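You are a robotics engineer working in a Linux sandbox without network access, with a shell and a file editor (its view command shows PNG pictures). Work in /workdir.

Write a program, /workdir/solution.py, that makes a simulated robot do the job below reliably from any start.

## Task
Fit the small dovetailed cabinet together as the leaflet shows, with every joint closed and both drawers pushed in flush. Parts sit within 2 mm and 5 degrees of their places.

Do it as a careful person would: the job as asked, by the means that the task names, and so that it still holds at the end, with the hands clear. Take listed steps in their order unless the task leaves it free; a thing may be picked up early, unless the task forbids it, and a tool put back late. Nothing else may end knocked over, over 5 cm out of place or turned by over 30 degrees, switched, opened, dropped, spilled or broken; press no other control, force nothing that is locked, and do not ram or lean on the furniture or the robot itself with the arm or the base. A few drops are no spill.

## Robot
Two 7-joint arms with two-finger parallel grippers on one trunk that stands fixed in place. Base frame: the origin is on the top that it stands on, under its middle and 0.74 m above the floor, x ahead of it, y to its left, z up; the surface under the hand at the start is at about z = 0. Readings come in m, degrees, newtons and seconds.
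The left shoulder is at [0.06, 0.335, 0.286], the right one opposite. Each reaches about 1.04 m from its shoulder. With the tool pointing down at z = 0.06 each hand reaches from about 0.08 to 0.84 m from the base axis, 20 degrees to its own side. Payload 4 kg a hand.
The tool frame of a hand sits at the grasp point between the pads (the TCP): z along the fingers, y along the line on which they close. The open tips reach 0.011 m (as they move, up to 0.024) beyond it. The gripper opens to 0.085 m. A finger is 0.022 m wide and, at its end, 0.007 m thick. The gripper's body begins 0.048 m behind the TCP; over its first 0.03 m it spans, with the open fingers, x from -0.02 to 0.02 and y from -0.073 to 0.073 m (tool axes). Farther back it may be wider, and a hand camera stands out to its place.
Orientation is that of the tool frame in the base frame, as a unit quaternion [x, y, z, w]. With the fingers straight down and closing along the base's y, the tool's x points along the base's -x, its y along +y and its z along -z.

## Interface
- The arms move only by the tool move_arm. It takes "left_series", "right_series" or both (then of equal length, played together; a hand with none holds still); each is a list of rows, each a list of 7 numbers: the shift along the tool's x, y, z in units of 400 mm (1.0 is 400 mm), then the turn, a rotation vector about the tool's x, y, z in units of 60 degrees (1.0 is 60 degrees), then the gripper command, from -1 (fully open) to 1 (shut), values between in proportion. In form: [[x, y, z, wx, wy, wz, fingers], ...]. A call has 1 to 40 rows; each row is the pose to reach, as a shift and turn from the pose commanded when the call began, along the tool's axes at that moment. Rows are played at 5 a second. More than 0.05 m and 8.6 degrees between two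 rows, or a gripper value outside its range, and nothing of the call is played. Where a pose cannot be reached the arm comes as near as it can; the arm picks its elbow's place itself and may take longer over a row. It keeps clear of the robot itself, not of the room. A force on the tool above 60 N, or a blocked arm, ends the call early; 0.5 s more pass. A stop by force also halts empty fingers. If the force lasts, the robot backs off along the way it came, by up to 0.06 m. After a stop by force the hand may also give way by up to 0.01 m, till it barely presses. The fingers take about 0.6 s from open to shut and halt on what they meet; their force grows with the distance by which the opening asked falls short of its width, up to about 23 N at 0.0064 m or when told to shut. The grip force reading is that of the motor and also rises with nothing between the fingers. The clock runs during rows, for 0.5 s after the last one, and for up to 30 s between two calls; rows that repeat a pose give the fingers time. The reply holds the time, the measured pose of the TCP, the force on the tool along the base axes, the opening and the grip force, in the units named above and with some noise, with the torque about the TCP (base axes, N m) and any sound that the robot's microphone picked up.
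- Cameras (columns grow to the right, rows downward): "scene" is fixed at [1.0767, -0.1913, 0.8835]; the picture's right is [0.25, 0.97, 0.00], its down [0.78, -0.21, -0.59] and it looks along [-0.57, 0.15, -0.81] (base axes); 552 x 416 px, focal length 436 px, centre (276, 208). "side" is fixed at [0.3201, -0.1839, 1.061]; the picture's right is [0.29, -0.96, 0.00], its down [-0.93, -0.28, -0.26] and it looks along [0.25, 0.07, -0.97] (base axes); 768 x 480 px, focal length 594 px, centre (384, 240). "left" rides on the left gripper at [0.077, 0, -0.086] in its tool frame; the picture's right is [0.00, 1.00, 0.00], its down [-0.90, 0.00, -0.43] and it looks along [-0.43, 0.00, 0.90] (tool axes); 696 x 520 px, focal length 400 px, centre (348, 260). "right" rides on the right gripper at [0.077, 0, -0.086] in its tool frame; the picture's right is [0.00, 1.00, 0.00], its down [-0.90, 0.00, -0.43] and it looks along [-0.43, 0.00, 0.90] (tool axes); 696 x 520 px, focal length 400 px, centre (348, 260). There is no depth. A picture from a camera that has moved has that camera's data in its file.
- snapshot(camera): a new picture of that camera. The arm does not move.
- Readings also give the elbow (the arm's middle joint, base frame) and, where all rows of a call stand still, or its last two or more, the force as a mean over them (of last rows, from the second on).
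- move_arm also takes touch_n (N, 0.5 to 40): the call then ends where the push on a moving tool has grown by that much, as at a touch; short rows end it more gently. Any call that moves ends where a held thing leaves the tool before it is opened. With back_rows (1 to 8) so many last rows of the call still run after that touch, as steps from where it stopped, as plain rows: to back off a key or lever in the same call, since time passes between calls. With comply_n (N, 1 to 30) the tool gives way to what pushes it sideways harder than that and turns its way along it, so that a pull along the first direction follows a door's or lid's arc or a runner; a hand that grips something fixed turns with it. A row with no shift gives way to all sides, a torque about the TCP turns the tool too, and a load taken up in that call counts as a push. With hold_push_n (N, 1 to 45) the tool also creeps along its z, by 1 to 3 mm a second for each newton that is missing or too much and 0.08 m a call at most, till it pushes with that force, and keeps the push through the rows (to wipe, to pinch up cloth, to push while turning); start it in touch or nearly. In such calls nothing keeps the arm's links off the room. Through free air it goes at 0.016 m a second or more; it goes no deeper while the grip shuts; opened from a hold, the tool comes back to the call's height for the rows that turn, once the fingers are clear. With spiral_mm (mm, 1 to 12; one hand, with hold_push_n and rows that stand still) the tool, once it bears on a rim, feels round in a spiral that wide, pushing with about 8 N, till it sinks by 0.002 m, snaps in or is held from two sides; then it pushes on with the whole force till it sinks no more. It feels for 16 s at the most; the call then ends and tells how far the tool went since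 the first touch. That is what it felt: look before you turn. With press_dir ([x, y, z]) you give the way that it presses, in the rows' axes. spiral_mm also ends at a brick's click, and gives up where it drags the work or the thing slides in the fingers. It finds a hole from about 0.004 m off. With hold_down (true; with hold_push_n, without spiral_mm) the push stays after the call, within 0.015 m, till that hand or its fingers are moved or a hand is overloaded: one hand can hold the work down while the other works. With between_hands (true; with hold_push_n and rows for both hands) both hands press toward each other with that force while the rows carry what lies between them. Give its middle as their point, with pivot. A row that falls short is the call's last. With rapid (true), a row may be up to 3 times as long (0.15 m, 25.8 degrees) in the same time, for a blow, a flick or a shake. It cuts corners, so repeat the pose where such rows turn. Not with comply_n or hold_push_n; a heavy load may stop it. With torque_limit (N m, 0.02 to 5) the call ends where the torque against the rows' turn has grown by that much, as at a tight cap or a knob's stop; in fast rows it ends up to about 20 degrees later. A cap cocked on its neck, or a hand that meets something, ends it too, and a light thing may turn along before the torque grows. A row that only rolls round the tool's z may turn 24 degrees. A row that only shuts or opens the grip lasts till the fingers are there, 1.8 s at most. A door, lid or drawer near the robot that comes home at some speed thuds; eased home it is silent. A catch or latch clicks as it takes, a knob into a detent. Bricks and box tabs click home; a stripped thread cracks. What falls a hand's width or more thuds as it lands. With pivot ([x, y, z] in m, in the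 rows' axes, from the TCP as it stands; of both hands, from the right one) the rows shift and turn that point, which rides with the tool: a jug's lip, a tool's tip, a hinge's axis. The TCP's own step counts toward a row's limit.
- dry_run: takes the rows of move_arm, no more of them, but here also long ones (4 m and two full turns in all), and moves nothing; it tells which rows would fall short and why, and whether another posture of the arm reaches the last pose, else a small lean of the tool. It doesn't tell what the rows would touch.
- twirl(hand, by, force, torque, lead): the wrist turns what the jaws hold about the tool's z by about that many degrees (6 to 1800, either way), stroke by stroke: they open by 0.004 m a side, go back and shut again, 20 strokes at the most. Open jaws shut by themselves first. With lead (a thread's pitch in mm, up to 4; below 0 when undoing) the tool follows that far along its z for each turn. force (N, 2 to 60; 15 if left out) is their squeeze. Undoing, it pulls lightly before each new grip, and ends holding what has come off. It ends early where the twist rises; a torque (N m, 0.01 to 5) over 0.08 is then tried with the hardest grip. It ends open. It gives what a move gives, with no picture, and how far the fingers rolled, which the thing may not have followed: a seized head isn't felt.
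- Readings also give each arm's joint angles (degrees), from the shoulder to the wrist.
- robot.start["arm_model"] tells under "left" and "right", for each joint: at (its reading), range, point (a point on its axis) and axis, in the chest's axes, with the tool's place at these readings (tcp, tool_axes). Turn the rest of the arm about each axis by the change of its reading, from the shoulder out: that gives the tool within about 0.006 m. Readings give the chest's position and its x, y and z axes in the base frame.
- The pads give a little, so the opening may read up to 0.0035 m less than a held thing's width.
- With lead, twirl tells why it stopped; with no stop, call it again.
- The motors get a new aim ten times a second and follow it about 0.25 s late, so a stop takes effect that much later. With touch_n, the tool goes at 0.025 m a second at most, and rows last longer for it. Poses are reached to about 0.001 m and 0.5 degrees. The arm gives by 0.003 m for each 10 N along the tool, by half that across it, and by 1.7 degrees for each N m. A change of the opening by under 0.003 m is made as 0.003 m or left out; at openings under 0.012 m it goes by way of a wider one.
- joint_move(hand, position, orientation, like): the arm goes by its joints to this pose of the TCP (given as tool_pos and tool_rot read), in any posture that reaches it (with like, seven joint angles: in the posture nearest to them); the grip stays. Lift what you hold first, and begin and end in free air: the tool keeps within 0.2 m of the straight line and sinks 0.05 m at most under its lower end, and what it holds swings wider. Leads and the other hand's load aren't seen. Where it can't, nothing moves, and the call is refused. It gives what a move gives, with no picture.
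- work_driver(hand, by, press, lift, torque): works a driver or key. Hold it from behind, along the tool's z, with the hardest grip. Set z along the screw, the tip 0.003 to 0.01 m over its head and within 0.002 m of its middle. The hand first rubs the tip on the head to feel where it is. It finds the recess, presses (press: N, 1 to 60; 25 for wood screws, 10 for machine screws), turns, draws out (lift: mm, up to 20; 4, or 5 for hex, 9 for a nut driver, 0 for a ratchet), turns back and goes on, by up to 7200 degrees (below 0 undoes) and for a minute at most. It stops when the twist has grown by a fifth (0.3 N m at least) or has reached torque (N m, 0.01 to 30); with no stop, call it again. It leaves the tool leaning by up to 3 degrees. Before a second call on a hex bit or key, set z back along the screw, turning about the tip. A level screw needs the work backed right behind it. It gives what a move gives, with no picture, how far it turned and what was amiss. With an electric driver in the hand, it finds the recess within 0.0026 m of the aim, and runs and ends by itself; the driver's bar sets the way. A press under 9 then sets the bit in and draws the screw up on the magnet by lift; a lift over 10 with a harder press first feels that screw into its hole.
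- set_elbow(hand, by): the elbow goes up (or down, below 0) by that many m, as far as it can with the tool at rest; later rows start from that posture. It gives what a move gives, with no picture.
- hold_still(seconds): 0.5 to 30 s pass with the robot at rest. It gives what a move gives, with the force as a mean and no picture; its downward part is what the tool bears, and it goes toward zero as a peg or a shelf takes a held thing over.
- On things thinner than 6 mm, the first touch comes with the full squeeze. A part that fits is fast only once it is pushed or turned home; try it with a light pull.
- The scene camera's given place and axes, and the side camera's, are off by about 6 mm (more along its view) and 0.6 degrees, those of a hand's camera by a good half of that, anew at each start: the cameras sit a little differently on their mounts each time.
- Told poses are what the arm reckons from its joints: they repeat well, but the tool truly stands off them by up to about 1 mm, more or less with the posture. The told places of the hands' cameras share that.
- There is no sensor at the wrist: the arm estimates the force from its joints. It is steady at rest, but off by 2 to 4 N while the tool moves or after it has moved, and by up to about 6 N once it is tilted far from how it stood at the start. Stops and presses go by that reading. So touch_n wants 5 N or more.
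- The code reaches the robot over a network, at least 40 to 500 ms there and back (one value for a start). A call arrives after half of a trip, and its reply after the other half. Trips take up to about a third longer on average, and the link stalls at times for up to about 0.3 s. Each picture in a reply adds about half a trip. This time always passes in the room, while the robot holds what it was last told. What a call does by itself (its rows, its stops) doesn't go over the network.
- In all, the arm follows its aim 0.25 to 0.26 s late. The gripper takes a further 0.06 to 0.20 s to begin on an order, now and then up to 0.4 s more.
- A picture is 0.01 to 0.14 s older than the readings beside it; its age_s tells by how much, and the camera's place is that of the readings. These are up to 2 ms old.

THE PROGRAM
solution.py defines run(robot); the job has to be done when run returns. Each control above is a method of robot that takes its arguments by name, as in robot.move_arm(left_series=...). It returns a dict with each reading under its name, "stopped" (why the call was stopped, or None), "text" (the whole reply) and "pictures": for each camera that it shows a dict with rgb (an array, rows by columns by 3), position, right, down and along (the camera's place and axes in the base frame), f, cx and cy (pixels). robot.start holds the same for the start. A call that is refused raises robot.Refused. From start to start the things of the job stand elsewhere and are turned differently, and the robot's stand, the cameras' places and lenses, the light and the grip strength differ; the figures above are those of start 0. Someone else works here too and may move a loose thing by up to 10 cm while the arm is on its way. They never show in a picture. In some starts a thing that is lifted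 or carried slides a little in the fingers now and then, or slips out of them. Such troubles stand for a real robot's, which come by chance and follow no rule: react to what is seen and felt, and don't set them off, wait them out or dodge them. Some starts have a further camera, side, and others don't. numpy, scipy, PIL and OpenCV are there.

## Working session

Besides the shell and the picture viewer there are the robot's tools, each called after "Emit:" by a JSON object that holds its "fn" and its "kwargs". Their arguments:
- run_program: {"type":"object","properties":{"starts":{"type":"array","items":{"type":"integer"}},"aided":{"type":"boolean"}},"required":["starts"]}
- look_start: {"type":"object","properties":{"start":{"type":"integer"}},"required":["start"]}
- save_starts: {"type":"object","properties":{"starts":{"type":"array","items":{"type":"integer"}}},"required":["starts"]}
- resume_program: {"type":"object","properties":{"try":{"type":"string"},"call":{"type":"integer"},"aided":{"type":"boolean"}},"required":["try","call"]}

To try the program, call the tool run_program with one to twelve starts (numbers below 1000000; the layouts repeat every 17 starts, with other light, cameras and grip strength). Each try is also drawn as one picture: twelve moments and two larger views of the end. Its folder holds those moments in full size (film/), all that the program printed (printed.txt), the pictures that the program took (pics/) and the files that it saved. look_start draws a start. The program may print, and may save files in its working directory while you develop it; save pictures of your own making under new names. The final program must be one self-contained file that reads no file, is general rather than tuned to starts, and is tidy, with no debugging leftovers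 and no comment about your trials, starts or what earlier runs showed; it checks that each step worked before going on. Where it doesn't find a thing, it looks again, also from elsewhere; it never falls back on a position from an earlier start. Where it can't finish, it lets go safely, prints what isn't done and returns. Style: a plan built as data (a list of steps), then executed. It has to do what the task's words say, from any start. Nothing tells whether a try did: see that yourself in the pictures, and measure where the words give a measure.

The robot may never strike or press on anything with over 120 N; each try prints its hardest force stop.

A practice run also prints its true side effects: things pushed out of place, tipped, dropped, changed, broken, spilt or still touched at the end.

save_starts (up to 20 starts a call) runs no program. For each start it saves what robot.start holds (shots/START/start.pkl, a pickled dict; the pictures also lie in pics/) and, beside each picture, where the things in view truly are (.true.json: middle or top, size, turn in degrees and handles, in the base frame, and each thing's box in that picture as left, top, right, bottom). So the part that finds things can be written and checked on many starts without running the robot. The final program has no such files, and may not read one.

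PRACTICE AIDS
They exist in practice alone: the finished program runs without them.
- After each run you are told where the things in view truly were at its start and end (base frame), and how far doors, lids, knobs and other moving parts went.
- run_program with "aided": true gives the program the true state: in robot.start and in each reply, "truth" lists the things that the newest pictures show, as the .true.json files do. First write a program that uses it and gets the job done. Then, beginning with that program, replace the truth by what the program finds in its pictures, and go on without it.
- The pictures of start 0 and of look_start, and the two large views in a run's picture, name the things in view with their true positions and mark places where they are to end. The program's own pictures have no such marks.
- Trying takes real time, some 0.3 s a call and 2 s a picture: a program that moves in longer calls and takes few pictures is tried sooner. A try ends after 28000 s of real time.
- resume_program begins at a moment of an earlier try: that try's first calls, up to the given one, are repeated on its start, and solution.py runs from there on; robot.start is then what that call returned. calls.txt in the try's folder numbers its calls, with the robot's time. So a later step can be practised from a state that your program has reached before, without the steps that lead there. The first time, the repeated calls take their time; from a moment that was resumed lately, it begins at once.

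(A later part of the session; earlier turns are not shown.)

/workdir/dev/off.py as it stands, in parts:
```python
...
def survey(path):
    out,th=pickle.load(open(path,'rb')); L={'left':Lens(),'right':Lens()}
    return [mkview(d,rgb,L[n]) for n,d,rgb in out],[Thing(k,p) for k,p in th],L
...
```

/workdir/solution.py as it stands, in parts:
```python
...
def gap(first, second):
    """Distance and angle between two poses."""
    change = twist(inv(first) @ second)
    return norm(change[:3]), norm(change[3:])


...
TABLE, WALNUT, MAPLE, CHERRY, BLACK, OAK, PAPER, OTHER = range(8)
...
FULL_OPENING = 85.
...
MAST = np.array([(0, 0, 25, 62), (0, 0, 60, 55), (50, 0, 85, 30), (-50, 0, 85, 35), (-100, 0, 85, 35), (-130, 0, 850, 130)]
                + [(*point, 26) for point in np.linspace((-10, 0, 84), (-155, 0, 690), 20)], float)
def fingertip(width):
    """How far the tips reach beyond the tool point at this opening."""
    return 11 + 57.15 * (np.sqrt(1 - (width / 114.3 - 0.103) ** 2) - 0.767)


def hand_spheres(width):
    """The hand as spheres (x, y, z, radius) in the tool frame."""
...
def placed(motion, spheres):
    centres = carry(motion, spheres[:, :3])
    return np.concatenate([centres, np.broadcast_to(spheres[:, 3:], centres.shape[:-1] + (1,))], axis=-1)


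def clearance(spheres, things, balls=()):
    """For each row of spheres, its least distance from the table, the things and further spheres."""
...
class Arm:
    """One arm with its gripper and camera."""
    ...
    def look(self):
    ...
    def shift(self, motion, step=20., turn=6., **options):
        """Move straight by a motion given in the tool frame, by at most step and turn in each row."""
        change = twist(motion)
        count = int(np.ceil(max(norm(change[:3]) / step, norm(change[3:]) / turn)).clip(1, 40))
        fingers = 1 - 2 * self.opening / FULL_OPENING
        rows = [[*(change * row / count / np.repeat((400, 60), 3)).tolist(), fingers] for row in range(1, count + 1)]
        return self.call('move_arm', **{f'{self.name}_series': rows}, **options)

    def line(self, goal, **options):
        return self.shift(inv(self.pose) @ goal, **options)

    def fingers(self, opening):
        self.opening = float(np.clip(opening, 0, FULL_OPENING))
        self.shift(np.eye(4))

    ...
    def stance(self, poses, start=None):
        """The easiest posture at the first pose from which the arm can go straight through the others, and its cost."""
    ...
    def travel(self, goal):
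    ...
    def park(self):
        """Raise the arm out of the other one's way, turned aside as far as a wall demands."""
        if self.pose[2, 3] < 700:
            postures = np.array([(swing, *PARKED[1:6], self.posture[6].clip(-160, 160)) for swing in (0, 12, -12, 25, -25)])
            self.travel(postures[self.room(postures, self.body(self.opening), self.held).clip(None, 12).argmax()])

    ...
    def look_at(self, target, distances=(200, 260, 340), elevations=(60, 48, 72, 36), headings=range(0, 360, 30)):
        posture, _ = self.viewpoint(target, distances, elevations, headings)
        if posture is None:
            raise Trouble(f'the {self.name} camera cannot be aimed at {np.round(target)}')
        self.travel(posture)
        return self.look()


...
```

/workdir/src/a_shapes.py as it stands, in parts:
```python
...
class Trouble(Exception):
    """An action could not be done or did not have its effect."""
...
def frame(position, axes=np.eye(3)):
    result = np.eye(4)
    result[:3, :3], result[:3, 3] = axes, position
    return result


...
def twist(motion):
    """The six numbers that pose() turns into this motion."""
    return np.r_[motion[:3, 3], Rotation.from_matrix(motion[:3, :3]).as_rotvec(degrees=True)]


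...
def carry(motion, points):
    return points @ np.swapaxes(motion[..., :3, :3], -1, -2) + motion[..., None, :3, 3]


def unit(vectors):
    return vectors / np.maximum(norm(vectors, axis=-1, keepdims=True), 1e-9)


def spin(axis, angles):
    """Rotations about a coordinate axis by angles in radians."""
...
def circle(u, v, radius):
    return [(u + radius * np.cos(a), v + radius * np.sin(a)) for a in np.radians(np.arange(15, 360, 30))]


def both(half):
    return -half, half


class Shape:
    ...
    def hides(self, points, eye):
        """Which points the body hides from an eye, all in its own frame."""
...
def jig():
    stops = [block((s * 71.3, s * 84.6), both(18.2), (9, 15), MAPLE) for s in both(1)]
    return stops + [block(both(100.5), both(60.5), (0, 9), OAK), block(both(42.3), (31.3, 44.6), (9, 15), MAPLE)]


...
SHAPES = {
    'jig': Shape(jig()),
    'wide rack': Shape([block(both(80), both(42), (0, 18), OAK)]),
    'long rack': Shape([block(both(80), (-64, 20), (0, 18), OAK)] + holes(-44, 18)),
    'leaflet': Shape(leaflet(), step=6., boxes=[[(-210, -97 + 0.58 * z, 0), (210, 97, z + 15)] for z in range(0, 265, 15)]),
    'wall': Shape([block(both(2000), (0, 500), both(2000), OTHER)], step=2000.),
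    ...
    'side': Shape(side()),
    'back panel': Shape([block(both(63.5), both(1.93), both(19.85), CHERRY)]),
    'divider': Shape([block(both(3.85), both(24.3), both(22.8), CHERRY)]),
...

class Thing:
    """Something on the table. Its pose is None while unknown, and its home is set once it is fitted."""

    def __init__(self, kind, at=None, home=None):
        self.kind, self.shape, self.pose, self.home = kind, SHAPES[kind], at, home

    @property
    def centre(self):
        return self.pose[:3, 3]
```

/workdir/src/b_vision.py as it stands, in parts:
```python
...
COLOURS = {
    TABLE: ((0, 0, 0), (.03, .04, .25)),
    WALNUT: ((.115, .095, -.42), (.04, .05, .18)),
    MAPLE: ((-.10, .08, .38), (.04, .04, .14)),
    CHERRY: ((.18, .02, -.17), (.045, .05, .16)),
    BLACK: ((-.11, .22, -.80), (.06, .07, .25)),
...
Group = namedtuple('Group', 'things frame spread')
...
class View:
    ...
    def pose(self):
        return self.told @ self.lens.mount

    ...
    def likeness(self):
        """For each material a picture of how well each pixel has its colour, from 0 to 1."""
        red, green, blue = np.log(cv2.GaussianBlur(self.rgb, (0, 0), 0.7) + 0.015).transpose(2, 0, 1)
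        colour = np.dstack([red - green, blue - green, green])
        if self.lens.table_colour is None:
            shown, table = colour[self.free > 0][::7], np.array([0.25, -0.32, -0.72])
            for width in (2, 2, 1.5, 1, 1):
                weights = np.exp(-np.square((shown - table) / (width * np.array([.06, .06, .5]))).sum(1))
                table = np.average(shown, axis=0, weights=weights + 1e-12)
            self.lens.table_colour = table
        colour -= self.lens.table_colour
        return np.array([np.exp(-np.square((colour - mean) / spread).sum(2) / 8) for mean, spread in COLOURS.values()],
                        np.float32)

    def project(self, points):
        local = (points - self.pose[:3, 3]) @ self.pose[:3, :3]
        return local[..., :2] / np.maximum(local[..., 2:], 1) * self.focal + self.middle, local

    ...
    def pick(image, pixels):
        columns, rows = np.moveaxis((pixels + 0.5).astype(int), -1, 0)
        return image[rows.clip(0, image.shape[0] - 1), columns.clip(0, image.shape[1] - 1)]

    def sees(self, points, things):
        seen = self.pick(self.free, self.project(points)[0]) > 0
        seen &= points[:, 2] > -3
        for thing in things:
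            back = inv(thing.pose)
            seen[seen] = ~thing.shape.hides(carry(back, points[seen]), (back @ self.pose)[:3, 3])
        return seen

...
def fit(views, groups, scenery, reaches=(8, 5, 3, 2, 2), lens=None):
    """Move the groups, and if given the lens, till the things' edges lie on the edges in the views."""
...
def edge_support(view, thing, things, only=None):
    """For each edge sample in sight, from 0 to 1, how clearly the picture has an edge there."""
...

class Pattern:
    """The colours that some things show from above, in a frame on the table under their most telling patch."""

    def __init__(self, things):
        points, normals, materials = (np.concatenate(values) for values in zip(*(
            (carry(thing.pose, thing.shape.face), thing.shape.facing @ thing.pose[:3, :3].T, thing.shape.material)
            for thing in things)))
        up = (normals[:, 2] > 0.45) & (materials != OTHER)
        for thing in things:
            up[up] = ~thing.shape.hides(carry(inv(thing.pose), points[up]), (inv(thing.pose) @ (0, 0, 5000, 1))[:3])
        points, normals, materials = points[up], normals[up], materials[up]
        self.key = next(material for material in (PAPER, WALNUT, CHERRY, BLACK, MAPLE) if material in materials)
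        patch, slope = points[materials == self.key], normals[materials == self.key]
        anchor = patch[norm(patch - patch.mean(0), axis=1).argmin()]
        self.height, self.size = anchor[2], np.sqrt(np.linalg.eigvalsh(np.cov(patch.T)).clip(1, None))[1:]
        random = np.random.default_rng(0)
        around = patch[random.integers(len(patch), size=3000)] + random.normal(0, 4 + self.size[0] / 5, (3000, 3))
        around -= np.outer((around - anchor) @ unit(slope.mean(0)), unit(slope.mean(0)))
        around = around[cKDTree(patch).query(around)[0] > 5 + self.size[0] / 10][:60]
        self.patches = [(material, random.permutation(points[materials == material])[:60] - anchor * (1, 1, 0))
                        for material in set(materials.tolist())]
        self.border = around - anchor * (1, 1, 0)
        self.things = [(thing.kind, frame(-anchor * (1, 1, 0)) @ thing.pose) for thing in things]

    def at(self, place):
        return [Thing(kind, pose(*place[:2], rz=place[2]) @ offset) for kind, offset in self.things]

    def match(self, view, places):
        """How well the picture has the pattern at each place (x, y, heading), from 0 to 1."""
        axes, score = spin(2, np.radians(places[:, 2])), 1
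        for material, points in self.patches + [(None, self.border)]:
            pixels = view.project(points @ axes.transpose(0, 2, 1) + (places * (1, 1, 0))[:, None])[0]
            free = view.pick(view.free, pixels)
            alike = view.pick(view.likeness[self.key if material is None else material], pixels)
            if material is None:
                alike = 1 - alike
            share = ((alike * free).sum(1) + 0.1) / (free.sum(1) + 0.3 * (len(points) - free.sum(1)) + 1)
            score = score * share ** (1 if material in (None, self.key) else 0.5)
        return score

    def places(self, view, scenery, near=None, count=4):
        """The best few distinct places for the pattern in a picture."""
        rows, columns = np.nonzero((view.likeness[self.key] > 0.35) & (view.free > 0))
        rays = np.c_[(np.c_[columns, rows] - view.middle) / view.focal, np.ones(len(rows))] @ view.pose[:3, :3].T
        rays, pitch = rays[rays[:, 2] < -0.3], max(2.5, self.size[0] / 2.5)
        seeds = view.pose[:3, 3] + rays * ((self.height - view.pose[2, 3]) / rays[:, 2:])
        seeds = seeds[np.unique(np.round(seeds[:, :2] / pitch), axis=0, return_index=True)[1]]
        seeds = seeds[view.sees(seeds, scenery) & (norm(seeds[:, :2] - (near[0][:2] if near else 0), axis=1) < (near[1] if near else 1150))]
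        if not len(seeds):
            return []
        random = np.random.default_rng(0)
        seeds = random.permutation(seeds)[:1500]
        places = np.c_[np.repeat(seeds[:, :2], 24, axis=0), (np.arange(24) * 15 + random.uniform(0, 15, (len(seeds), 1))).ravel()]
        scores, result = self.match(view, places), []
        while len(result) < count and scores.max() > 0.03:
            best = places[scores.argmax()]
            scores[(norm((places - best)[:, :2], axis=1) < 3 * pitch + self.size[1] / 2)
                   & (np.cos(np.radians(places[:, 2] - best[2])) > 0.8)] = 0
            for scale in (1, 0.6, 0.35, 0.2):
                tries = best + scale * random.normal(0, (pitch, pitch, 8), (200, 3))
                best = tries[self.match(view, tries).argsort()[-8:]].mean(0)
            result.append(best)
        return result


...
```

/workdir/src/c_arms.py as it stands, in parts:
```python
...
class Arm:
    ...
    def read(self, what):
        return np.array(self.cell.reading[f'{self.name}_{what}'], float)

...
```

View /tmp/m.png

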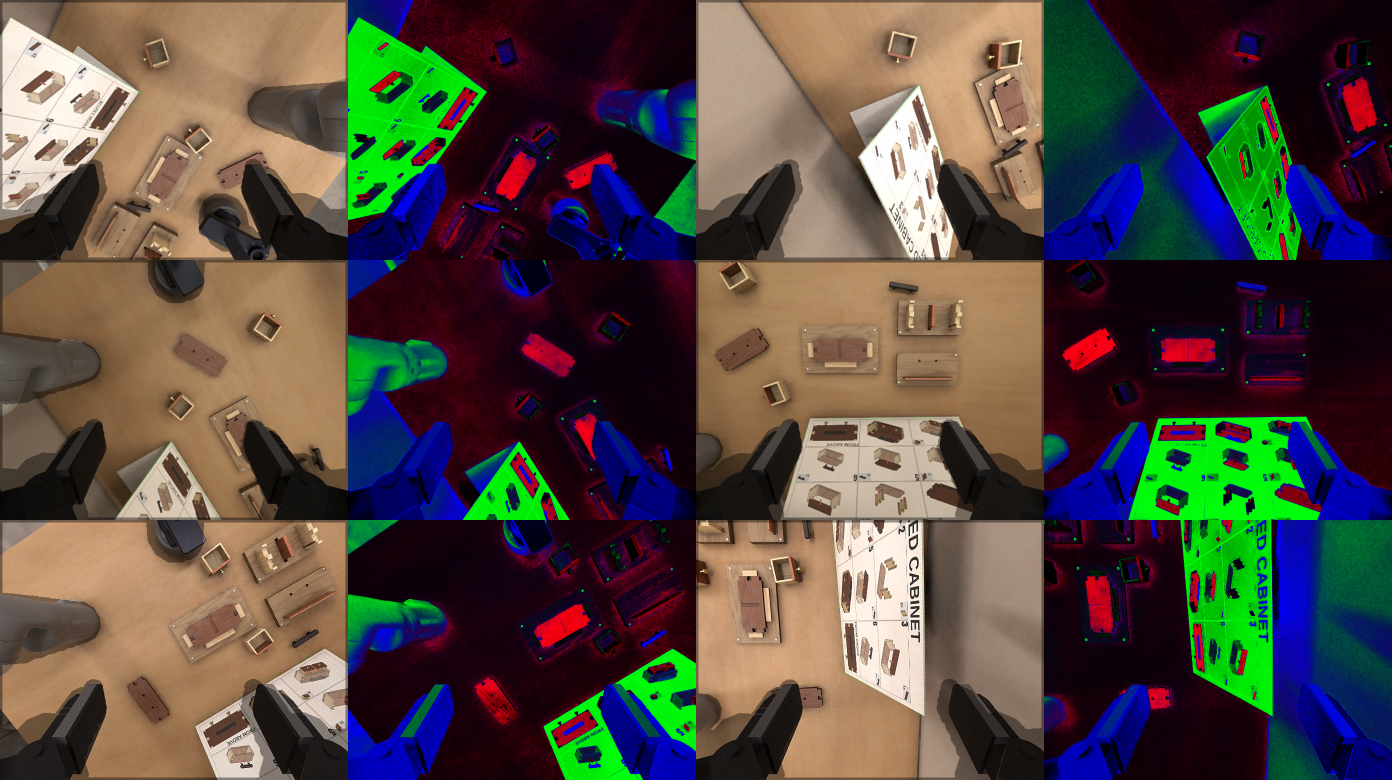

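```bash
cd /workdir; python3 - <<'E'
s=open('src/b_vision.py').read()
s=s.replace('''        return np.array([np.exp(-np.square((colour - mean) / spread).sum(2) / 8) for mean, spread in COLOURS.values()],
                        np.float32)
''','''        alike = np.float32([np.exp(-np.square((colour - mean) / spread).sum(2) / 8) for mean, spread in COLOURS.values()])
        alike[PAPER] = cv2.morphologyEx(alike[PAPER], cv2.MORPH_CLOSE, np.ones((41, 41), np.uint8))
        return alike
''')
s=s[:s.index("class Pattern:")]+'''class Pattern:
    """The colours that some things show from above, in a frame on the table under their most telling patch."""

    def __init__(self, *things):
        points, normals, materials = (np.concatenate(values) for values in zip(*(
            (carry(thing.pose, thing.shape.face), thing.shape.facing @ thing.pose[:3, :3].T, thing.shape.material)
            for thing in things)))
        up = (normals[:, 2] > 0.45) & (materials != OTHER)
        for thing in things:
            up[up] = ~thing.shape.hides(carry(inv(thing.pose), points[up]), (inv(thing.pose) @ (0, 0, 5000, 1))[:3])
        points, normals, materials = points[up], normals[up], materials[up]
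        self.key = next(material for material in (PAPER, WALNUT, CHERRY, BLACK, MAPLE) if material in materials)
        patch, slope = points[materials == self.key], unit(normals[materials == self.key].mean(0))
        anchor = patch[norm(patch - patch.mean(0), axis=1).argmin()]
        self.height, self.size = anchor[2], np.sqrt(np.linalg.eigvalsh(np.cov(patch.T)).clip(1, None))[1:]
        random, count, foot = np.random.default_rng(0), int(50 + self.size[0]), anchor * (1, 1, 0)
        around = patch[random.integers(len(patch), size=5000)] + random.normal(0, 4 + self.size[0] / 8, (5000, 3))
        around -= np.outer((around - anchor) @ slope, slope)
        self.border = around[cKDTree(patch).query(around)[0] > 5 + self.size[0] / 15][:count] - foot
        self.patches = [(material, random.permutation(points[materials == material])[:count] - foot)
                        for material in set(materials.tolist())]
        self.things = [(thing.kind, frame(-foot) @ thing.pose) for thing in things]

    def match(self, views, places):
        """How well the pictures have the pattern at each place (x, y, heading), from 0 to 1."""
        axes, score = spin(2, np.radians(places[:, 2])), 1
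        for material, points in self.patches + [(None, self.border)]:
            points, agreed, shown = points @ axes.transpose(0, 2, 1) + (places * (1, 1, 0))[:, None], 0, 0
            for view in views:
                pixels = view.project(points)[0]
                alike = view.pick(view.likeness[self.key if material is None else material], pixels)
                free = view.pick(view.free, pixels)
                agreed, shown = agreed + free * (1 - alike if material is None else alike), shown + free
            share = np.where(shown, agreed / np.maximum(shown, 1), 0.03).sum(1) / np.where(shown, 1, 0.2).sum(1)
            score = score * share ** (1 if material in (None, self.key) else 0.5)
        return score

    def seeds(self, view, scenery, pitch):
        """Points at the pattern's height where the picture has its telling colour."""
        rows, columns = np.nonzero((view.likeness[self.key] > 0.35) & (view.free > 0))
        rays = np.c_[(np.c_[columns, rows] - view.middle) / view.focal, np.ones(len(rows))] @ view.pose[:3, :3].T
        rays = rays[rays[:, 2] < -0.3]
        points = view.pose[:3, 3] + rays * ((self.height - view.pose[2, 3]) / rays[:, 2:])
        points = points[np.unique(np.round(points[:, :2] / pitch), axis=0, return_index=True)[1]]
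        return points[view.sees(points, scenery)]

    def guesses(self, views, scenery, centre, radius, count=5):
        """The things as they would stand at the best few distinct places within a radius."""
        random, pitch = np.random.default_rng(0), max(2.5, self.size[0] / 4)
        seeds = np.vstack([self.seeds(view, scenery, pitch) for view in views])[:, :2]
        seeds = random.permutation(seeds[norm(seeds - centre[:2], axis=1) < radius])[:2000]
        headings = np.arange(0, 360, 15) + random.uniform(0, 15, (len(seeds), 1))
        places = np.c_[np.repeat(seeds, 24, axis=0), headings.ravel()]
        scores = self.match(views, places)
        for _ in range(count):
            if scores.max(initial=0) < 0.05:
                return
            best = places[scores.argmax()]
            scores[(norm((places - best)[:, :2], axis=1) < 3 * pitch + self.size[1] / 2)
                   & (np.cos(np.radians(places[:, 2] - best[2])) > 0.8)] = 0
            for scale in (1.5, 1, 0.6, 0.35, 0.2):
                tries = best + scale * random.normal(0, (pitch, pitch, 7), (200, 3))
                best = tries[self.match(views, tries).argsort()[-8:]].mean(0)
            yield [Thing(kind, pose(*best[:2], rz=best[2]) @ offset) for kind, offset in self.things]


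def edge_grade(views, things, scenery):
    """The share of the things' edges in sight that the pictures confirm."""
    blockers = list(dict.fromkeys(things + scenery))
    support = np.concatenate([edge_support(view, thing, blockers) for view in views for thing in things])
    return support.sum() / (len(support) + 15)


def colour_grade(views, things, scenery):
    """How well the things' upward faces have their colours, and how much of what is around them is table."""
    blockers, own, around = list(dict.fromkeys(things + scenery)), [], []
    ring = things[0].centre * (1, 1, 0) + np.insert(circle(0, 0, norm(things[0].shape.high) + 15), 2, 0, axis=1)
    for view in views:
        alike = view.likeness.transpose(1, 2, 0)
        around += list(view.pick(alike, view.project(ring[view.sees(ring, blockers)])[0])[:, [TABLE, OAK]].max(1))
        for thing in things:
            up = (thing.shape.facing @ thing.pose[2, :3] > 0.45) & (thing.shape.material != OTHER)
            points = carry(thing.pose, thing.shape.face[up])
            seen = view.sees(points, blockers)
            own += list(view.pick(alike, view.project(points[seen])[0])[np.arange(seen.sum()), thing.shape.material[up][seen]])
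    return (sum(own) + 1) / (len(own) + 2), (sum(around) + 0.5) / (len(around) + 1)


def detect(patterns, views, scenery, centre=np.zeros(3), radius=1150., spread=(8, 8, 4, .5, .5, 5)):
    """The things of whichever pattern fits the views best, or None if none fits well."""
    best, found = 0.55, None
    for pattern in patterns:
        for things in pattern.guesses(views, scenery, centre, radius):
            for reaches in ((4, 3, 2), (14, 10, 6, 3, 2)):
                fit(views, [Group(things, frame(things[0].centre), spread)], scenery, reaches)
                own, around = colour_grade(views, things, scenery)
                grade = edge_grade(views, things, scenery) * min(1, own / 0.7) ** 0.5 * min(1, around / 0.4)
                if grade > best:
                    best, found = grade, [Thing(thing.kind, thing.pose) for thing in things]
    return found


'''
open('src/b_vision.py','w').write(s)
E
cat > /tmp/t4.py <<'E'
exec(open('/workdir/dev/off.py').read())
PAT={'leaflet':[Thing('leaflet',pose())],'jig':[Thing('jig',pose()),Thing('bottom',pose(z=14))],
'wide rack':[Thing('wide rack',pose()),Thing('side',pose(55,0,35.8)),Thing('side',pose(-55,0,35.8,ry=180)),Thing('divider',pose(z=28.7))],
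'long rack':[Thing('long rack',pose()),Thing('back panel',pose(z=27.7))],'top':[Thing('top',pose(z=5))],'drawer':[Thing('drawer',pose(z=19.5))],'handle':[Thing('handle',pose(z=14.5))]}
PAT={k:Pattern(*v) for k,v in PAT.items()}
for p in sorted(glob.glob('/workdir/runs/00[89]*/survey.pkl'))[int(sys.argv[1])::2]:
    V,T,L=survey(p); line=p[14:26]
    for t in T:
        if t.kind=='leaflet': t.pose[2,3]=0
    def rep(k,th,vs,found):
        if not th: return f' {k[:4]} --'
        tr=min((t for t in T if t.kind==k),key=lambda t:norm(t.centre-th[0].centre))
        return ' %s %.2f/%.2f/%.2f d%.0f a%.0f'%(k[:4],edge_grade(vs,th,found),*colour_grade(vs,th,found),*gap(tr.pose,th[0].pose))
    for vs in (V[:3],V[-4:-2]):
        t0=time.time(); lf=detect([PAT['leaflet']],vs,[],spread=(20,20,4,.5,.5,8)); line+=rep('leaflet',lf,vs,[])+' t%.0f'%(time.time()-t0)
    print(line)
    for v in V[:2]:
        found=list(lf or []); line='   '
        for k in list(PAT)[1:]+['drawer']:
            th=detect([PAT[k]],[v],found); line+=rep(k,th,[v],found); found+=th or []
        print(line)
E
python3 /tmp/t4.py 0 > /tmp/o0 & python3 /tmp/t4.py 1; wait; cat /tmp/o0
```

```text
009_start17/ leaf -- t1 leaf 0.83/0.98/0.80 d2 a1 t1
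    jig 0.84/0.76/0.76 d1 a0 wide 0.71/0.79/0.91 d5 a1 long 0.77/0.78/0.71 d6 a1 top 0.83/0.60/0.72 d3 a1 draw -- hand 0.59/0.82/0.48 d482 a170 draw --
    jig 0.79/0.83/0.79 d6 a1 wide 0.84/0.75/0.89 d8 a0 long 0.82/0.72/0.75 d9 a0 top 0.87/0.62/0.83 d9 a0 draw 0.74/0.90/0.91 d3 a1 hand 0.76/0.67/0.83 d8 a180 draw 0.74/0.91/0.92 d5 a0
009_start20/ leaf 0.83/0.98/0.69 d5 a1 t1 leaf 0.75/0.95/0.62 d4 a1 t1
    jig 0.85/0.85/0.84 d5 a1 wide 0.87/0.79/0.91 d6 a1 long 0.81/0.74/0.79 d6 a0 top 0.89/0.79/0.84 d4 a180 draw 0.80/0.92/0.84 d4 a1 hand 0.78/0.77/0.88 d5 a180 draw 0.83/0.91/0.83 d5 a0
    jig 0.87/0.70/0.80 d4 a0 wide -- long -- top 0.87/0.56/0.79 d3 a1 draw 0.85/0.78/0.85 d3 a1 hand -- draw 0.76/0.85/0.85 d3 a0
009_start23/ leaf 0.67/0.92/0.71 d6 a1 t1 leaf 0.67/0.84/0.65 d65 a1 t1
    jig 0.79/0.84/0.79 d4 a0 wide 0.86/0.80/0.87 d3 a0 long -- top 0.80/0.80/0.86 d9 a0 draw 0.82/0.87/0.91 d2 a0 hand 0.80/0.78/0.86 d2 a180 draw 0.83/0.87/0.91 d2 a0
    jig 0.81/0.78/0.79 d5 a0 wide -- long -- top 0.76/0.74/0.88 d12 a180 draw 0.85/0.86/0.90 d4 a0 hand 0.76/0.76/0.90 d4 a180 draw 0.85/0.86/0.90 d4 a0
009_start27/ leaf 0.72/0.92/0.64 d4 a1 t1 leaf 0.86/0.96/0.63 d12 a1 t1
    jig 0.84/0.81/0.74 d3 a1 wide 0.87/0.75/0.81 d2 a0 long 0.81/0.64/0.76 d3 a0 top 0.77/0.66/0.81 d4 a0 draw 0.80/0.86/0.89 d3 a0 hand 0.83/0.70/0.85 d3 a0 draw 0.86/0.86/0.89 d3 a0
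    jig 0.85/0.77/0.75 d4 a1 wide -- long -- top 0.87/0.74/0.85 d5 a179 draw 0.87/0.82/0.85 d5 a0 hand 0.74/0.70/0.84 d5 a0 draw 0.77/0.81/0.86 d5 a0
009_start32/ leaf 0.90/0.97/0.61 d10 a1 t1 leaf 0.75/0.95/0.68 d8 a2 t1
    jig 0.87/0.82/0.88 d5 a1 wide 0.92/0.76/0.89 d7 a0 long 0.85/0.71/0.68 d7 a0 top 0.89/0.62/0.81 d5 a180 draw 0.87/0.84/0.79 d5 a0 hand 0.78/0.67/0.65 d7 a0 draw 0.81/0.83/0.91 d9 a1
    jig 0.88/0.71/0.86 d4 a0 wide -- long -- top 0.81/0.79/0.84 d2 a179 draw 0.83/0.54/0.86 d6 a1 hand -- draw --
008_start1/s leaf -- t1 leaf 0.59/0.90/0.64 d16 a0 t1
    jig 0.81/0.81/0.78 d5 a0 wide -- long 0.87/0.70/0.68 d6 a0 top 0.88/0.80/0.88 d6 a0 draw 0.80/0.72/0.70 d4 a0 hand 0.78/0.79/0.86 d6 a0 draw 0.83/0.72/0.71 d4 a0
    jig 0.84/0.78/0.86 d3 a0 wide -- long 0.83/0.68/0.70 d5 a1 top -- draw 0.84/0.66/0.77 d5 a1 hand 0.75/0.77/0.86 d3 a1 draw 0.79/0.93/0.87 d4 a0
009_start19/ leaf 0.76/0.94/0.69 d6 a1 t1 leaf 0.92/0.97/0.63 d9 a1 t1
    jig 0.81/0.85/0.88 d2 a1 wide 0.81/0.80/0.86 d3 a0 long 0.77/0.71/0.74 d4 a0 top 0.85/0.81/0.85 d5 a0 draw 0.85/0.86/0.86 d3 a0 hand 0.61/0.76/0.83 d2 a180 draw 0.85/0.86/0.86 d5 a0
    jig 0.84/0.80/0.83 d3 a0 wide -- long -- top 0.84/0.68/0.85 d8 a180 draw 0.78/0.85/0.85 d5 a1 hand -- draw 0.78/0.92/0.88 d4 a0
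009_start21/ leaf 0.79/0.97/0.59 d15 a1 t1 leaf 0.66/0.94/0.53 d7 a2 t1
    jig 0.81/0.82/0.82 d10 a1 wide 0.83/0.75/0.87 d14 a1 long 0.67/0.68/0.73 d28 a1 top 0.83/0.73/0.86 d10 a179 draw 0.81/0.87/0.88 d8 a0 hand -- draw 0.81/0.89/0.67 d10 a1
    jig 0.80/0.82/0.80 d12 a1 wide -- long -- top 0.89/0.82/0.89 d12 a1 draw 0.82/0.91/0.87 d12 a0 hand -- draw 0.71/0.86/0.87 d7 a0
009_start24/ leaf -- t1 leaf -- t1
    jig 0.81/0.79/0.87 d7 a0 wide -- long -- top 0.76/0.66/0.86 d7 a180 draw 0.81/0.91/0.91 d4 a0 hand -- draw 0.86/0.91/0.91 d4 a0
    jig 0.84/0.75/0.87 d5 a0 wide 0.78/0.70/0.76 d5 a0 long 0.87/0.76/0.87 d4 a0 top 0.87/0.94/0.90 d4 a0 draw 0.86/0.91/0.89 d4 a0 hand 0.77/0.67/0.78 d4 a0 draw 0.82/0.90/0.84 d4 a0
009_start31/ leaf 0.59/0.97/0.66 d8 a1 t1 leaf 0.88/0.96/0.55 d9 a0 t1
    jig 0.81/0.81/0.79 d7 a1 wide 0.87/0.76/0.89 d8 a0 long 0.85/0.78/0.85 d8 a1 top 0.79/0.70/0.87 d5 a1 draw 0.79/0.95/0.90 d5 a1 hand 0.82/0.73/0.88 d6 a180 draw 0.79/0.88/0.88 d5 a1
    jig 0.75/0.69/0.89 d7 a1 wide -- long -- top -- draw 0.81/0.82/0.89 d6 a1 hand -- draw 0.81/0.82/0.89 d6 a1
009_start33/ leaf 0.78/0.96/0.64 d11 a1 t1 leaf 0.86/0.98/0.65 d9 a1 t1
    jig 0.80/0.82/0.89 d9 a1 wide 0.88/0.83/0.87 d11 a1 long -- top 0.84/0.90/0.90 d7 a180 draw 0.80/0.89/0.88 d7 a1 hand -- draw 0.84/0.89/0.88 d6 a1
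    jig 0.80/0.77/0.88 d9 a1 wide -- long -- top 0.82/0.77/0.85 d6 a180 draw 0.78/0.86/0.87 d8 a1 hand 0.63/0.78/0.89 d17 a103 draw 0.77/0.50/0.87 d7 a1
```

```bash
cd /workdir; python3 - <<'E'
s=open('src/a_shapes.py').read()
s=s[:s.index("class Thing:")]+'''class Thing:
    """Something on the table. It may stand in a fixture, and it has a home in the cabinet once it is fitted."""

    def __init__(self, kind, at):
        self.kind, self.shape, self.pose = kind, SHAPES[kind], at
        self.fixture = self.home = None

    @property
    def centre(self):
        return self.pose[:3, 3]


'''
open('src/a_shapes.py','w').write(s)
s=open('src/b_vision.py').read()
s=s.replace("best, found = 0.55, None","best, found = 0.6, None")
open('src/b_vision.py','w').write(s)
E
cat > src/d_cell.py <<'E'
# ------------------------------------------------------------------------------ the table

FIXTURES = {
    'jig': Pattern(Thing('jig', pose()), Thing('bottom', pose(z=14))),
    'wide rack': Pattern(Thing('wide rack', pose()), Thing('side', pose(55, 0, 35.8)),
                         Thing('side', pose(-55, 0, 35.8, ry=180)), Thing('divider', pose(z=28.7))),
    'long rack': Pattern(Thing('long rack', pose()), Thing('back panel', pose(z=27.7))),
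}
LEAFLET = Pattern(Thing('leaflet', pose()))
LOOSE = ['top', 'drawer', 'drawer', 'handle']
RESTS = {
    'top': [pose()],
    'drawer': [pose()],
    'handle': [pose(), pose(rx=90)],
}
LOOKOUTS = [np.array((x, y, 0.)) for x in (280, 560, 60, 820) for y in (0, -280, 280)]


@functools.cache
def lying(kind):
    """The patterns of a part that rests on the table, one for each way up."""
    return [Pattern(Thing(kind, pose(z=-carry(rest, SHAPES[kind].corners)[:, 2].min()) @ rest)) for rest in RESTS[kind]]


class Cell:
    """The robot and what it knows of the table."""

    def __init__(self, robot):
        self.robot, self.reading = robot, robot.start
        self.arms = [Arm(self, 'right'), Arm(self, 'left')]
        self.things, self.jig = [], None
        self.walls = [Thing('wall', pose(y=420)), Thing('wall', pose(y=-420, rz=180)), Thing('wall', pose(x=620, rz=-90))]
        self.floors = [Thing('wall', pose(z=280, rx=-90))]

    def obstacles(self, without=None):
        return [thing for thing in self.things + self.walls + self.floors if thing is not without]

    def rest_of_robot(self, arm):
        return np.vstack([MAST] + [other.linkage.column for other in self.arms]
                         + [other.spheres for other in self.arms if other is not arm])

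    def of_kind(self, *kinds):
        return [thing for thing in self.things if thing.kind in kinds]

    def cluster(self, thing):
        """The thing's fixture with all that stands in it, or a loose thing alone."""
        root = thing.fixture or thing
        return [root] + [other for other in self.things if other.fixture is root]

    def groups(self, thing, play=0.5):
        """The freedom of a thing's cluster as a whole, and of each part to shift a little in the fixture."""
        root, *parts = members = self.cluster(thing)
        return ([Group(members, frame(root.centre), (4, 4, 1.5, .3, .3, 1.5 if parts else 5))]
                + [Group([part], frame(part.centre), (play, play, .01, .01, .01, play)) for part in parts])

    def measure(self, views, thing, reaches=(10, 6, 4, 3, 2, 2), play=0.5):
        """Fit a thing's cluster to the views, first as a whole; returns how well the thing then agrees with them."""
        groups = self.groups(thing, play)
        fit(views, groups[:1], self.things, reaches[:3])
        fit(views, groups, self.things, reaches[3:])
        return edge_grade(views, [thing], self.things)

    def engage(self, arm):
        """Make this the working arm: the other one is parked, and the camera's mount is known."""
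        for other in self.arms:
            if other is not arm and not other.held:
                other.park()
        if self.jig and not self.floors and not arm.lens.calibrated:
            self.calibrate(arm)

    def calibrate(self, arm):
        """Find how the camera really sits by looking at the jig from different sides."""
        headings, views = list(range(0, 360, 15)), []
        arm.fingers(FULL_OPENING)
        for distances in ((330, 400), (190, 240, 300), (190, 240, 300)):
            views.append(arm.look_at(self.jig.centre + 20 * Z, distances, (58, 48, 70, 36), headings))
            used = np.degrees(np.arctan2(*views[-1].pose[1::-1, 2]))
            headings = [heading for heading in headings if np.cos(np.radians(heading - used)) < 0.8]
            self.adjust_lens(arm.lens, views)
        if edge_grade(views, self.cluster(self.jig), self.things) < 0.5:
            raise Trouble(f'the {arm.name} camera does not agree with itself about the jig')
        arm.lens.calibrated = True

    def adjust_lens(self, lens, views):
        groups = self.groups(self.jig)
        fit(views, groups[:1], self.things, (24, 16, 10, 6), lens)
        fit(views, groups, self.things, (4, 3, 2, 2), lens)

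    def lookouts(self, near=None):
        """Pictures from high up of one place after the other, each by an arm that can get there."""
        for target in LOOKOUTS if near is None else [near, *sorted(LOOKOUTS, key=lambda place: norm(place - near))]:
            for arm in sorted(self.arms, key=lambda arm: arm.pose[2, 3] > 700):
                if clearance(np.array([[*target, 0]]) + 100 * np.r_[Z, 0], self.walls) > 0:
                    try:
                        self.engage(arm)
                        yield arm.look_at(target, (560, 660, 460), (78, 62, 46))
                        break
                    except Trouble:
                        continue

    def add(self, things):
        for part in things[1:]:
            part.fixture = things[0]
        self.things += things

    def find_jig(self):
        """Find the jig, and behind it the leaflet, which stands against whatever ends the table there."""
        views = []
        for view in self.lookouts():
            views.append(view)
            if found := detect([FIXTURES['jig']], [view], []):
                break
        else:
            raise Trouble('the jig with the bottom is not to be seen')
        self.add(found)
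        self.jig = found[0]
        self.walls = [Thing('wall', self.jig.pose @ pose(y=420))]
        behind, leaflet = (self.jig.pose @ pose(0, 290, 130))[:3, 3], None
        for view in self.lookouts(behind):
            views.append(view)
            leaflet = detect([LEAFLET], views, [], spread=(20, 20, 4, .5, .5, 8))
            if leaflet and all(sum(view.sees(end, []).sum() for view in views) > 5 for end in self.ends(leaflet[0])):
                break
        if not leaflet:
            raise Trouble('the leaflet is not to be seen')
        self.add(leaflet)
        rear = carry(inv(self.jig.pose) @ leaflet[0].pose, np.array([(-210, 97, 0), (210, 97, 0)]))[:, 1].max()
        self.walls, self.floors = [Thing('wall', self.jig.pose @ pose(y=max(rear, 420)))], []
        return views

    @staticmethod
    def ends(thing):
        return [carry(thing.pose, thing.shape.edge[abs(thing.shape.edge[:, 0] - end) < 1])
                for end in (thing.shape.low[0], thing.shape.high[0])]

    def survey(self):
        """Find everything that the job needs."""
        views = self.find_jig()
        self.engage(min(self.arms, key=lambda arm: arm.pose[2, 3] > 700))
        missing = ['wide rack', 'long rack'] + LOOSE
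        for view in itertools.chain(views, self.lookouts()):
            for kind in list(missing):
                if found := detect([FIXTURES[kind]] if kind in FIXTURES else lying(kind), [view], self.things):
                    self.add(found)
                    missing.remove(kind)
            if not missing:
                return
        raise Trouble(f'not to be seen: {", ".join(missing)}')


E
cat > src/e_job.py <<'E'
# -------------------------------------------------------------------------------- the job

Hold = namedtuple('Hold', 'axis width spots lean cost')
Hold.__doc__ = """Pads that close along a cabinet axis on one of some spots of a part, best at a lean about that axis."""

Joint = namedtuple('Joint', 'way gates stop hosts holds twins')
Joint.__doc__ = """How a part goes in: its way, the distances from home at which it is lined up and at which it is
let go, the parts that take it, how it can be held, and the turns under which it stays the same."""

HALF_TURNS = [pose(), pose(rx=180), pose(ry=180), pose(rz=180)]
JOINTS = {
    'side': Joint(-Z, (26, 13), 0, ['bottom'], [Hold(Y, 60, [(0, 0, 12)], 0, 0), Hold(X, 10, [(0, 0, 12)], 0, 25)], HALF_TURNS[:1]),
    'back panel': Joint(-Z, (54, 43), 0, ['side'], [Hold(Y, 3.9, [(0, 0, 7), (25, 0, 7), (-25, 0, 7)], 0, 0)], HALF_TURNS),
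    'divider': Joint(-Z, (48, 7), 0, ['bottom'], [Hold(X, 7.7, [(0, -3, 9)], 0, 0)], HALF_TURNS),
    'top': Joint(-Z, (26, 13), 0, ['side'], [Hold(Y, 60, [(x, 0, 4.5) for x in (0, 20, -20, 40, -40)], 0, 0)], HALF_TURNS[:1]),
    'handle': Joint(-Z, (22, 10), 0, ['top'], [Hold(Y, 12.1, [(0, 0, 9)], 0, 0), Hold(X, 71.4, [(0, 0, 9)], 0, 15)], HALF_TURNS[::3]),
    'drawer': Joint(Y, (62, 51), 22, ['bottom'], [Hold(X, 55, [(0, -14, 3), (0, -14, 10)], 30, 0)], HALF_TURNS[:1]),
}
PAD_DEPTH = 8.
HOVER = 65.

Grasp = namedtuple('Grasp', 'tool width cost')
Transfer = namedtuple('Transfer', 'cost arm part twin grip width opening posture')


def grasps(joint):
    """Tool poses about a part's centre in the cabinet's axes, the best first."""
    result = []
    for hold in joint.holds:
        for (rank, spot), lean, side_up in itertools.product(enumerate(hold.spots), range(-60, 61, 10), both(1)):
            approach = Rotation.from_rotvec(lean * hold.axis, degrees=True).apply(-Z)
            axes = np.array([np.cross(side_up * hold.axis, approach), side_up * hold.axis, approach]).T
            tool = frame(spot + (PAD_DEPTH - fingertip(hold.width)) * approach, axes)
            blind = max(0, axes[:, 0] @ joint.way) if abs(joint.way[2]) < 1 else 0
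            result.append(Grasp(tool, hold.width, hold.cost + 12 * rank + 0.8 * abs(lean - hold.lean) + 30 * blind))
    return sorted(result, key=lambda grasp: grasp.cost)


class Job:
    """The actions that the plan is made of."""

    def __init__(self, robot):
        self.cell = Cell(robot)

    def survey(self):
        self.cell.survey()
        self.cell.of_kind('bottom')[0].home = pose()

    def seat(self, kind, home):
        """Where the part belongs, going by the parts that take it."""
        hosts = [thing for thing in self.cell.of_kind(*JOINTS[kind].hosts) if thing.home is not None]
        bottom = self.cell.of_kind('bottom')[0].pose
        drawn, found = [], []
        for host in hosts:
            points = np.array([(host.home[0, 3], home[1, 3] + offset, 0) for offset in both(3)])
            drawn += list(points[:, :2] @ (1, 1j))
            found += list(carry(inv(bottom) @ host.pose @ inv(host.home), points)[:, :2] @ (1, 1j))
        turn = np.angle(np.vdot(drawn - np.mean(drawn), found - np.mean(found)))
        offset = np.mean(found) - np.mean(drawn) * np.exp(1j * turn)
        return bottom @ pose(offset.real, offset.imag, rz=np.degrees(turn)) @ home

    def short_of(self, kind, home, distance):
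        """The part's pose at a distance from its seat, back along its way."""
        return self.seat(kind, home) @ inv(home) @ frame(-distance * JOINTS[kind].way) @ home

    def placing(self, part, home, grip, width):
        """The tool's poses on the way in and away again, if the hand has room for them."""
        joint, others = JOINTS[part.kind], self.cell.obstacles(part)
        way = np.array([self.short_of(part.kind, home, distance) for distance in np.linspace(joint.gates[0], joint.stop, 5)])
        tools = way @ inv(grip)
        away = np.array([tools[-1] @ pose(z=-back) for back in (0, 10, 25, HOVER)])
        strangers = [thing for thing in others if thing.fixture is not self.cell.jig and thing is not self.cell.jig]
        if (clearance(placed(tools, hand_spheres(width)), others).min() > 1.5
                and clearance(placed(away, hand_spheres(min(width + 10, FULL_OPENING))), others).min() > 1
                and clearance(placed(way, np.insert(part.shape.edge[::4], 3, 0, axis=1)), strangers).min() > 3):
            return [tools[0], tools[-1], away[-1]]

    def picking(self, arm, part, tool, width):
        """The widest useful opening with which the hand gets to a grasp, or None."""
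        way = np.array([tool @ pose(z=-back) for back in (0, 6, 15, 30, HOVER)])
        robot = self.cell.rest_of_robot(arm)
        if clearance(placed(tool, hand_spheres(width)), self.cell.obstacles(part), robot) > 0.8:
            for opening in np.minimum(width + np.array([20, 12, 7]), FULL_OPENING):
                if clearance(placed(way, hand_spheres(opening)), self.cell.obstacles(), robot).min() > 1.2:
                    return opening

    def transfer(self, parts, home):
        """The best way for one hand to take one of the parts straight to its home."""
        joint, best = JOINTS[parts[0].kind], None
        for arm in sorted(self.cell.arms, key=lambda arm: arm.pose[2, 3] > 700):
            surcharge = 25 * (arm.pose[2, 3] > 700) + 15 * (not arm.lens.calibrated)
            for grasp, part, twin in itertools.product(grasps(joint), parts, joint.twins):
                if best and grasp.cost + surcharge + 10 > best.cost:
                    break
                grip = inv(grasp.tool) @ frame((0, 0, 0), home[:3, :3])
                tool = part.pose @ twin @ inv(grip)
                if not (opening := self.picking(arm, part, tool, grasp.width)):
                    continue
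                posture, cost = arm.stance([tool @ pose(z=-HOVER), tool, pose(z=HOVER) @ tool])
                if posture is None or not (way := self.placing(part, home, grip, grasp.width)):
                    continue
                cost += grasp.cost + surcharge + arm.stance(way, posture)[1] + (grasp.width + 20 - opening) / 2
                if cost < (best.cost if best else np.inf):
                    best = Transfer(cost, arm, part, twin, grip, grasp.width, opening, posture)
        return best

    def pick(self, transfer):
        arm, part = transfer.arm, transfer.part
        part.pose = part.pose @ transfer.twin
        arm.fingers(transfer.opening)
        arm.travel(transfer.posture)
        for back in (HOVER, 0):
            if self.cell.measure([arm.look()], part) < 0.5:
                raise Trouble(f'the {part.kind} is not where it was seen')
            if back:
                arm.line(part.pose @ inv(transfer.grip) @ pose(z=-30))
            if stop := arm.line(part.pose @ inv(transfer.grip), step=4, touch_n=8):
                raise Trouble(f'the hand met something beside the {part.kind}: {stop}')
        arm.fingers(0)
        if not transfer.width - 5 < arm.width < transfer.width + 2:
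            raise Trouble(f'the fingers did not close on the {part.kind}')
        offset = twist(inv(arm.pose) @ part.pose @ inv(transfer.grip))
        arm.held, arm.grip, part.fixture = part, pose(*offset * (1, 0, 1, 0, 1, 0)) @ transfer.grip, None
        if stop := arm.line(pose(z=HOVER) @ arm.pose, step=8):
            raise Trouble(f'the {part.kind} did not come up: {stop}')

    def observe(self, arm):
        """Measure the held part and the cabinet in one picture."""
        view, part = arm.look(), arm.held
        held = Group([part], view.hand, (1, .5, 1, .5, 1, .5))
        groups = self.cell.groups(self.cell.jig, play=0.3)
        fit([view], [held, groups[0]], self.cell.things, (8, 5, 3))
        fit([view], [held] + groups, self.cell.things, (3, 2, 2))
        arm.grip = inv(view.hand) @ part.pose
        return view

    def line_up(self, arm, home, distance, nudge=np.zeros(3), within=0.2):
        part = arm.held
        for _ in range(6):
            self.observe(arm)
            goal = self.short_of(part.kind, home @ frame(nudge), distance)
            miss = carry(inv(goal) @ part.pose, part.shape.corners) - part.shape.corners
            way = JOINTS[part.kind].way @ home[:3, :3]
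            if norm(np.cross(miss, way), axis=1).max() < within and abs(miss @ way).max() < 1:
                return
            arm.line(goal @ inv(arm.grip), step=4, touch_n=7)

    def insert(self, arm, home):
        part, joint = arm.held, JOINTS[arm.held.kind]
        self.observe(arm)
        posture, _ = arm.stance([self.short_of(part.kind, home, distance) @ inv(arm.grip) for distance in (joint.gates[0], joint.stop)])
        arm.travel(posture)
        self.line_up(arm, home, joint.gates[0], within=0.6)
        self.line_up(arm, home, joint.gates[1])
        way = self.seat(part.kind, home)[:3, :3] @ inv(home)[:3, :3] @ joint.way
        for force in (6, 12, 20, 30):
            left = (self.seat(part.kind, home)[:3, 3] - part.centre) @ way - joint.stop
            print('LEFT', left)
            if not arm.line(frame((left + (0 if joint.stop else 0.3 * force)) * way) @ arm.pose, step=0.6, touch_n=force) and joint.stop:
                break
            print(self.cell.reading['text'][-400:] if force == 6 else '')
        print('LEFT', (self.seat(part.kind, home)[:3, 3] - part.centre) @ way - joint.stop)
        self.observe(arm)

    def release(self, arm, home):
        part = arm.held
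        arm.held, part.fixture, part.home = None, self.cell.jig, home
        arm.fingers(arm.width + 12)
        arm.shift(pose(z=-HOVER), step=10)
        view = arm.look()
        fit([view], self.cell.groups(part) + [Group([part], frame(part.centre), (1, 1, 1, 1, 1, 1))], self.cell.things, (6, 4, 3, 2, 2))
        error = twist(inv(home) @ inv(self.cell.of_kind('bottom')[0].pose) @ part.pose)
        print('SEATED', part.kind, error, edge_grade([view], [part], self.cell.things))

    def fit(self, kind, home):
        parts = [part for part in self.cell.of_kind(kind) if part.home is None]
        transfer = self.transfer(parts, home)
        self.cell.engage(transfer.arm)
        self.pick(transfer)
        self.insert(transfer.arm, home)
        self.release(transfer.arm, home)


PLAN = [
    ('find the jig and the parts', Job.survey, ()),
    ('fit the right side', Job.fit, ('side', pose(65.2, 0, 24.9))),
    ('fit the left side', Job.fit, ('side', pose(-65.2, 0, 24.9, ry=180))),
    ('fit the back panel', Job.fit, ('back panel', pose(0, 21.8, 24.85))),
    ('fit the divider', Job.fit, ('divider', pose(0, -5.5, 24.45))),
    ('fit the top', Job.fit, ('top', pose(0, 0, 49.8))),
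    ('fit the handle', Job.fit, ('handle', pose(0, 0, 62.1))),
    ('fit the right drawer', Job.fit, ('drawer', pose(32, -12, 24.9))),
    ('fit the left drawer', Job.fit, ('drawer', pose(-32, -12, 24.9))),
]


def run(robot):
    job = Job(robot)
    for name, action, arguments in PLAN:
        print('=====', name)
        action(job, *arguments)
E
cat > dev/hook.py <<'E'


# ======================= development hooks (not part of the final program)
import os, time, pickle, sys, traceback
np.set_printoptions(suppress=True, precision=2, linewidth=250)
DEV = dict(n=0, cell=None, views=[])
def _wrap(owner, name, after=None, before=None):
    f = getattr(owner, name)
    def g(*a, **k):
        if before: before(*a, **k)
        r = f(*a, **k)
        if after: after(r, *a, **k)
        return r
    setattr(owner, name, g)
def _call(r, s, control, **a):
    DEV['n'] += 1
    opts = {k: v for k, v in a.items() if k not in ('left_series', 'right_series', 'hand', 'position', 'orientation', 'like')}
    print('  #%d' % DEV['n'], s.name[0], control[:5], opts or '', 'p', s.pose[:3, 3], ('q %s dq %.0f' % (s.posture.round(), abs(s.posture - a['like']).max())) if 'like' in a else 'F %s' % s.read('force'), 'w %.1f' % s.width, 't %.0f' % s.cell.reading['clock'], r or '', [l for l in s.cell.reading['text'].split('\n') if 'sound' in l.lower() or 'heard' in l.lower()] or '')
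_wrap(Arm, 'call', _call)
def _look(v, s):
    DEV['n'] += 1; DEV['cell'] = s.cell; v.n = DEV['n']; _flush(); DEV['last'] = v; v.arm = s.name
    v.before = [(t.kind, t.pose.copy(), t is s.held) for t in s.cell.things]
    print('  #%d' % DEV['n'], s.name[0], 'look', s.correction)
_wrap(Arm, 'look', _look)
def _flush():
    pass
def _note(v, cell):
    DEV['views'].append(dict(n=v.n, arm=v.arm, told=v.told, focal=v.focal, middle=v.middle, free=np.packbits(v.free), mount=v.lens.mount, bleed=v.lens.bleed, table=v.lens.table_colour, before=v.before, after=[(t.kind, t.pose.copy(), t.home) for t in cell.things]))
def _before_call(s, control, **a):
    if DEV.get('last') is not None: _note(DEV['last'], s.cell); DEV['last'] = None
_wrap(Arm, 'call', None, _before_call)
_wrap(Arm, 'look', None, lambda s: _before_call(s, None))
_wrap(Cell, 'calibrate', lambda r, c, arm: print('LENS', arm.name, twist(arm.lens.mount), round(arm.lens.bleed, 2), 'jig', twist(c.jig.pose), 'bottom', twist(inv(c.jig.pose) @ c.cluster(c.jig)[1].pose)))
_wrap(Cell, 'survey', lambda r, c: [print('FOUND', t.kind, twist(t.pose).round()) for t in c.things if not t.fixture])
_wrap(Cell, 'measure', lambda r, c, v, t, *a, **k: print('     measure', t.kind, twist(t.pose), 'grade %.2f' % r))
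_wrap(Job, 'transfer', lambda r, j, parts, home: print('TRANSFER', r and (round(r.cost), r.arm.name, r.part.kind, r.part.centre.round(), 'grip', twist(r.grip).round(), r.width, r.opening)))
def _obs(v, j, arm):
    b = j.cell.of_kind('bottom')[0].pose; p = arm.held
    rel = inv(b) @ p.pose
    if rel[2, 2] < 0: rel = rel @ pose(ry=180)
    print('     observe rel', twist(rel), 'grip', twist(arm.grip)[:3], 'jig', twist(j.cell.jig.pose), 'grade %.2f %.2f' % (edge_grade([v], [p], j.cell.things), edge_grade([v], j.cell.cluster(j.cell.jig), j.cell.things)))
_wrap(Job, 'observe', _obs)
def _orient(j, kind, home):
    if kind != 'top' or 'truth' not in j.cell.robot.start: return
    top = j.cell.of_kind('top')[0]; tr = [t for t in j.cell.robot.start['truth'] if t['name'] == 'cabinet top'][0]
    if top.pose[:2, 0] @ [np.cos(np.radians(tr['yaw'])), np.sin(np.radians(tr['yaw']))] < 0: top.pose = top.pose @ pose(rz=180)
    arm = min(j.cell.arms, key=lambda a: a.pose[2, 3])
    for s in (1, -1):
        h = np.degrees(np.arctan2(s * top.pose[1, 1], s * top.pose[0, 1]))
        try: j.cell.measure([arm.look_at(top.centre - s * 30 * top.pose[:3, 1], (170, 220), (40, 50, 30), [h, h + 25, h - 25])], top)
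        except Trouble as e: print(e)
_wrap(Job, 'fit', None, _orient)
_run = run
def run(robot):
    t0 = time.time()
    try: _run(robot)
    except Exception: traceback.print_exc(file=sys.stdout)
    if DEV.get('last') is not None: _note(DEV['last'], DEV['cell'])
    pickle.dump(DEV['views'], open('views.pkl', 'wb'))
    print('real %.0f cpu %.0f' % (time.time() - t0, time.process_time()))
    print('\n' * 40)
E
cat > build.sh <<'E'
#!/bin/bash
cd /workdir
if [ "$1" = final ]; then cat src/[a-z]_*.py > solution.py; else cat src/[a-z]_*.py dev/hook.py > solution.py; fi
python3 -m py_compile solution.py
E
chmod +x build.sh; ./build.sh
```

```text
(no output)
```

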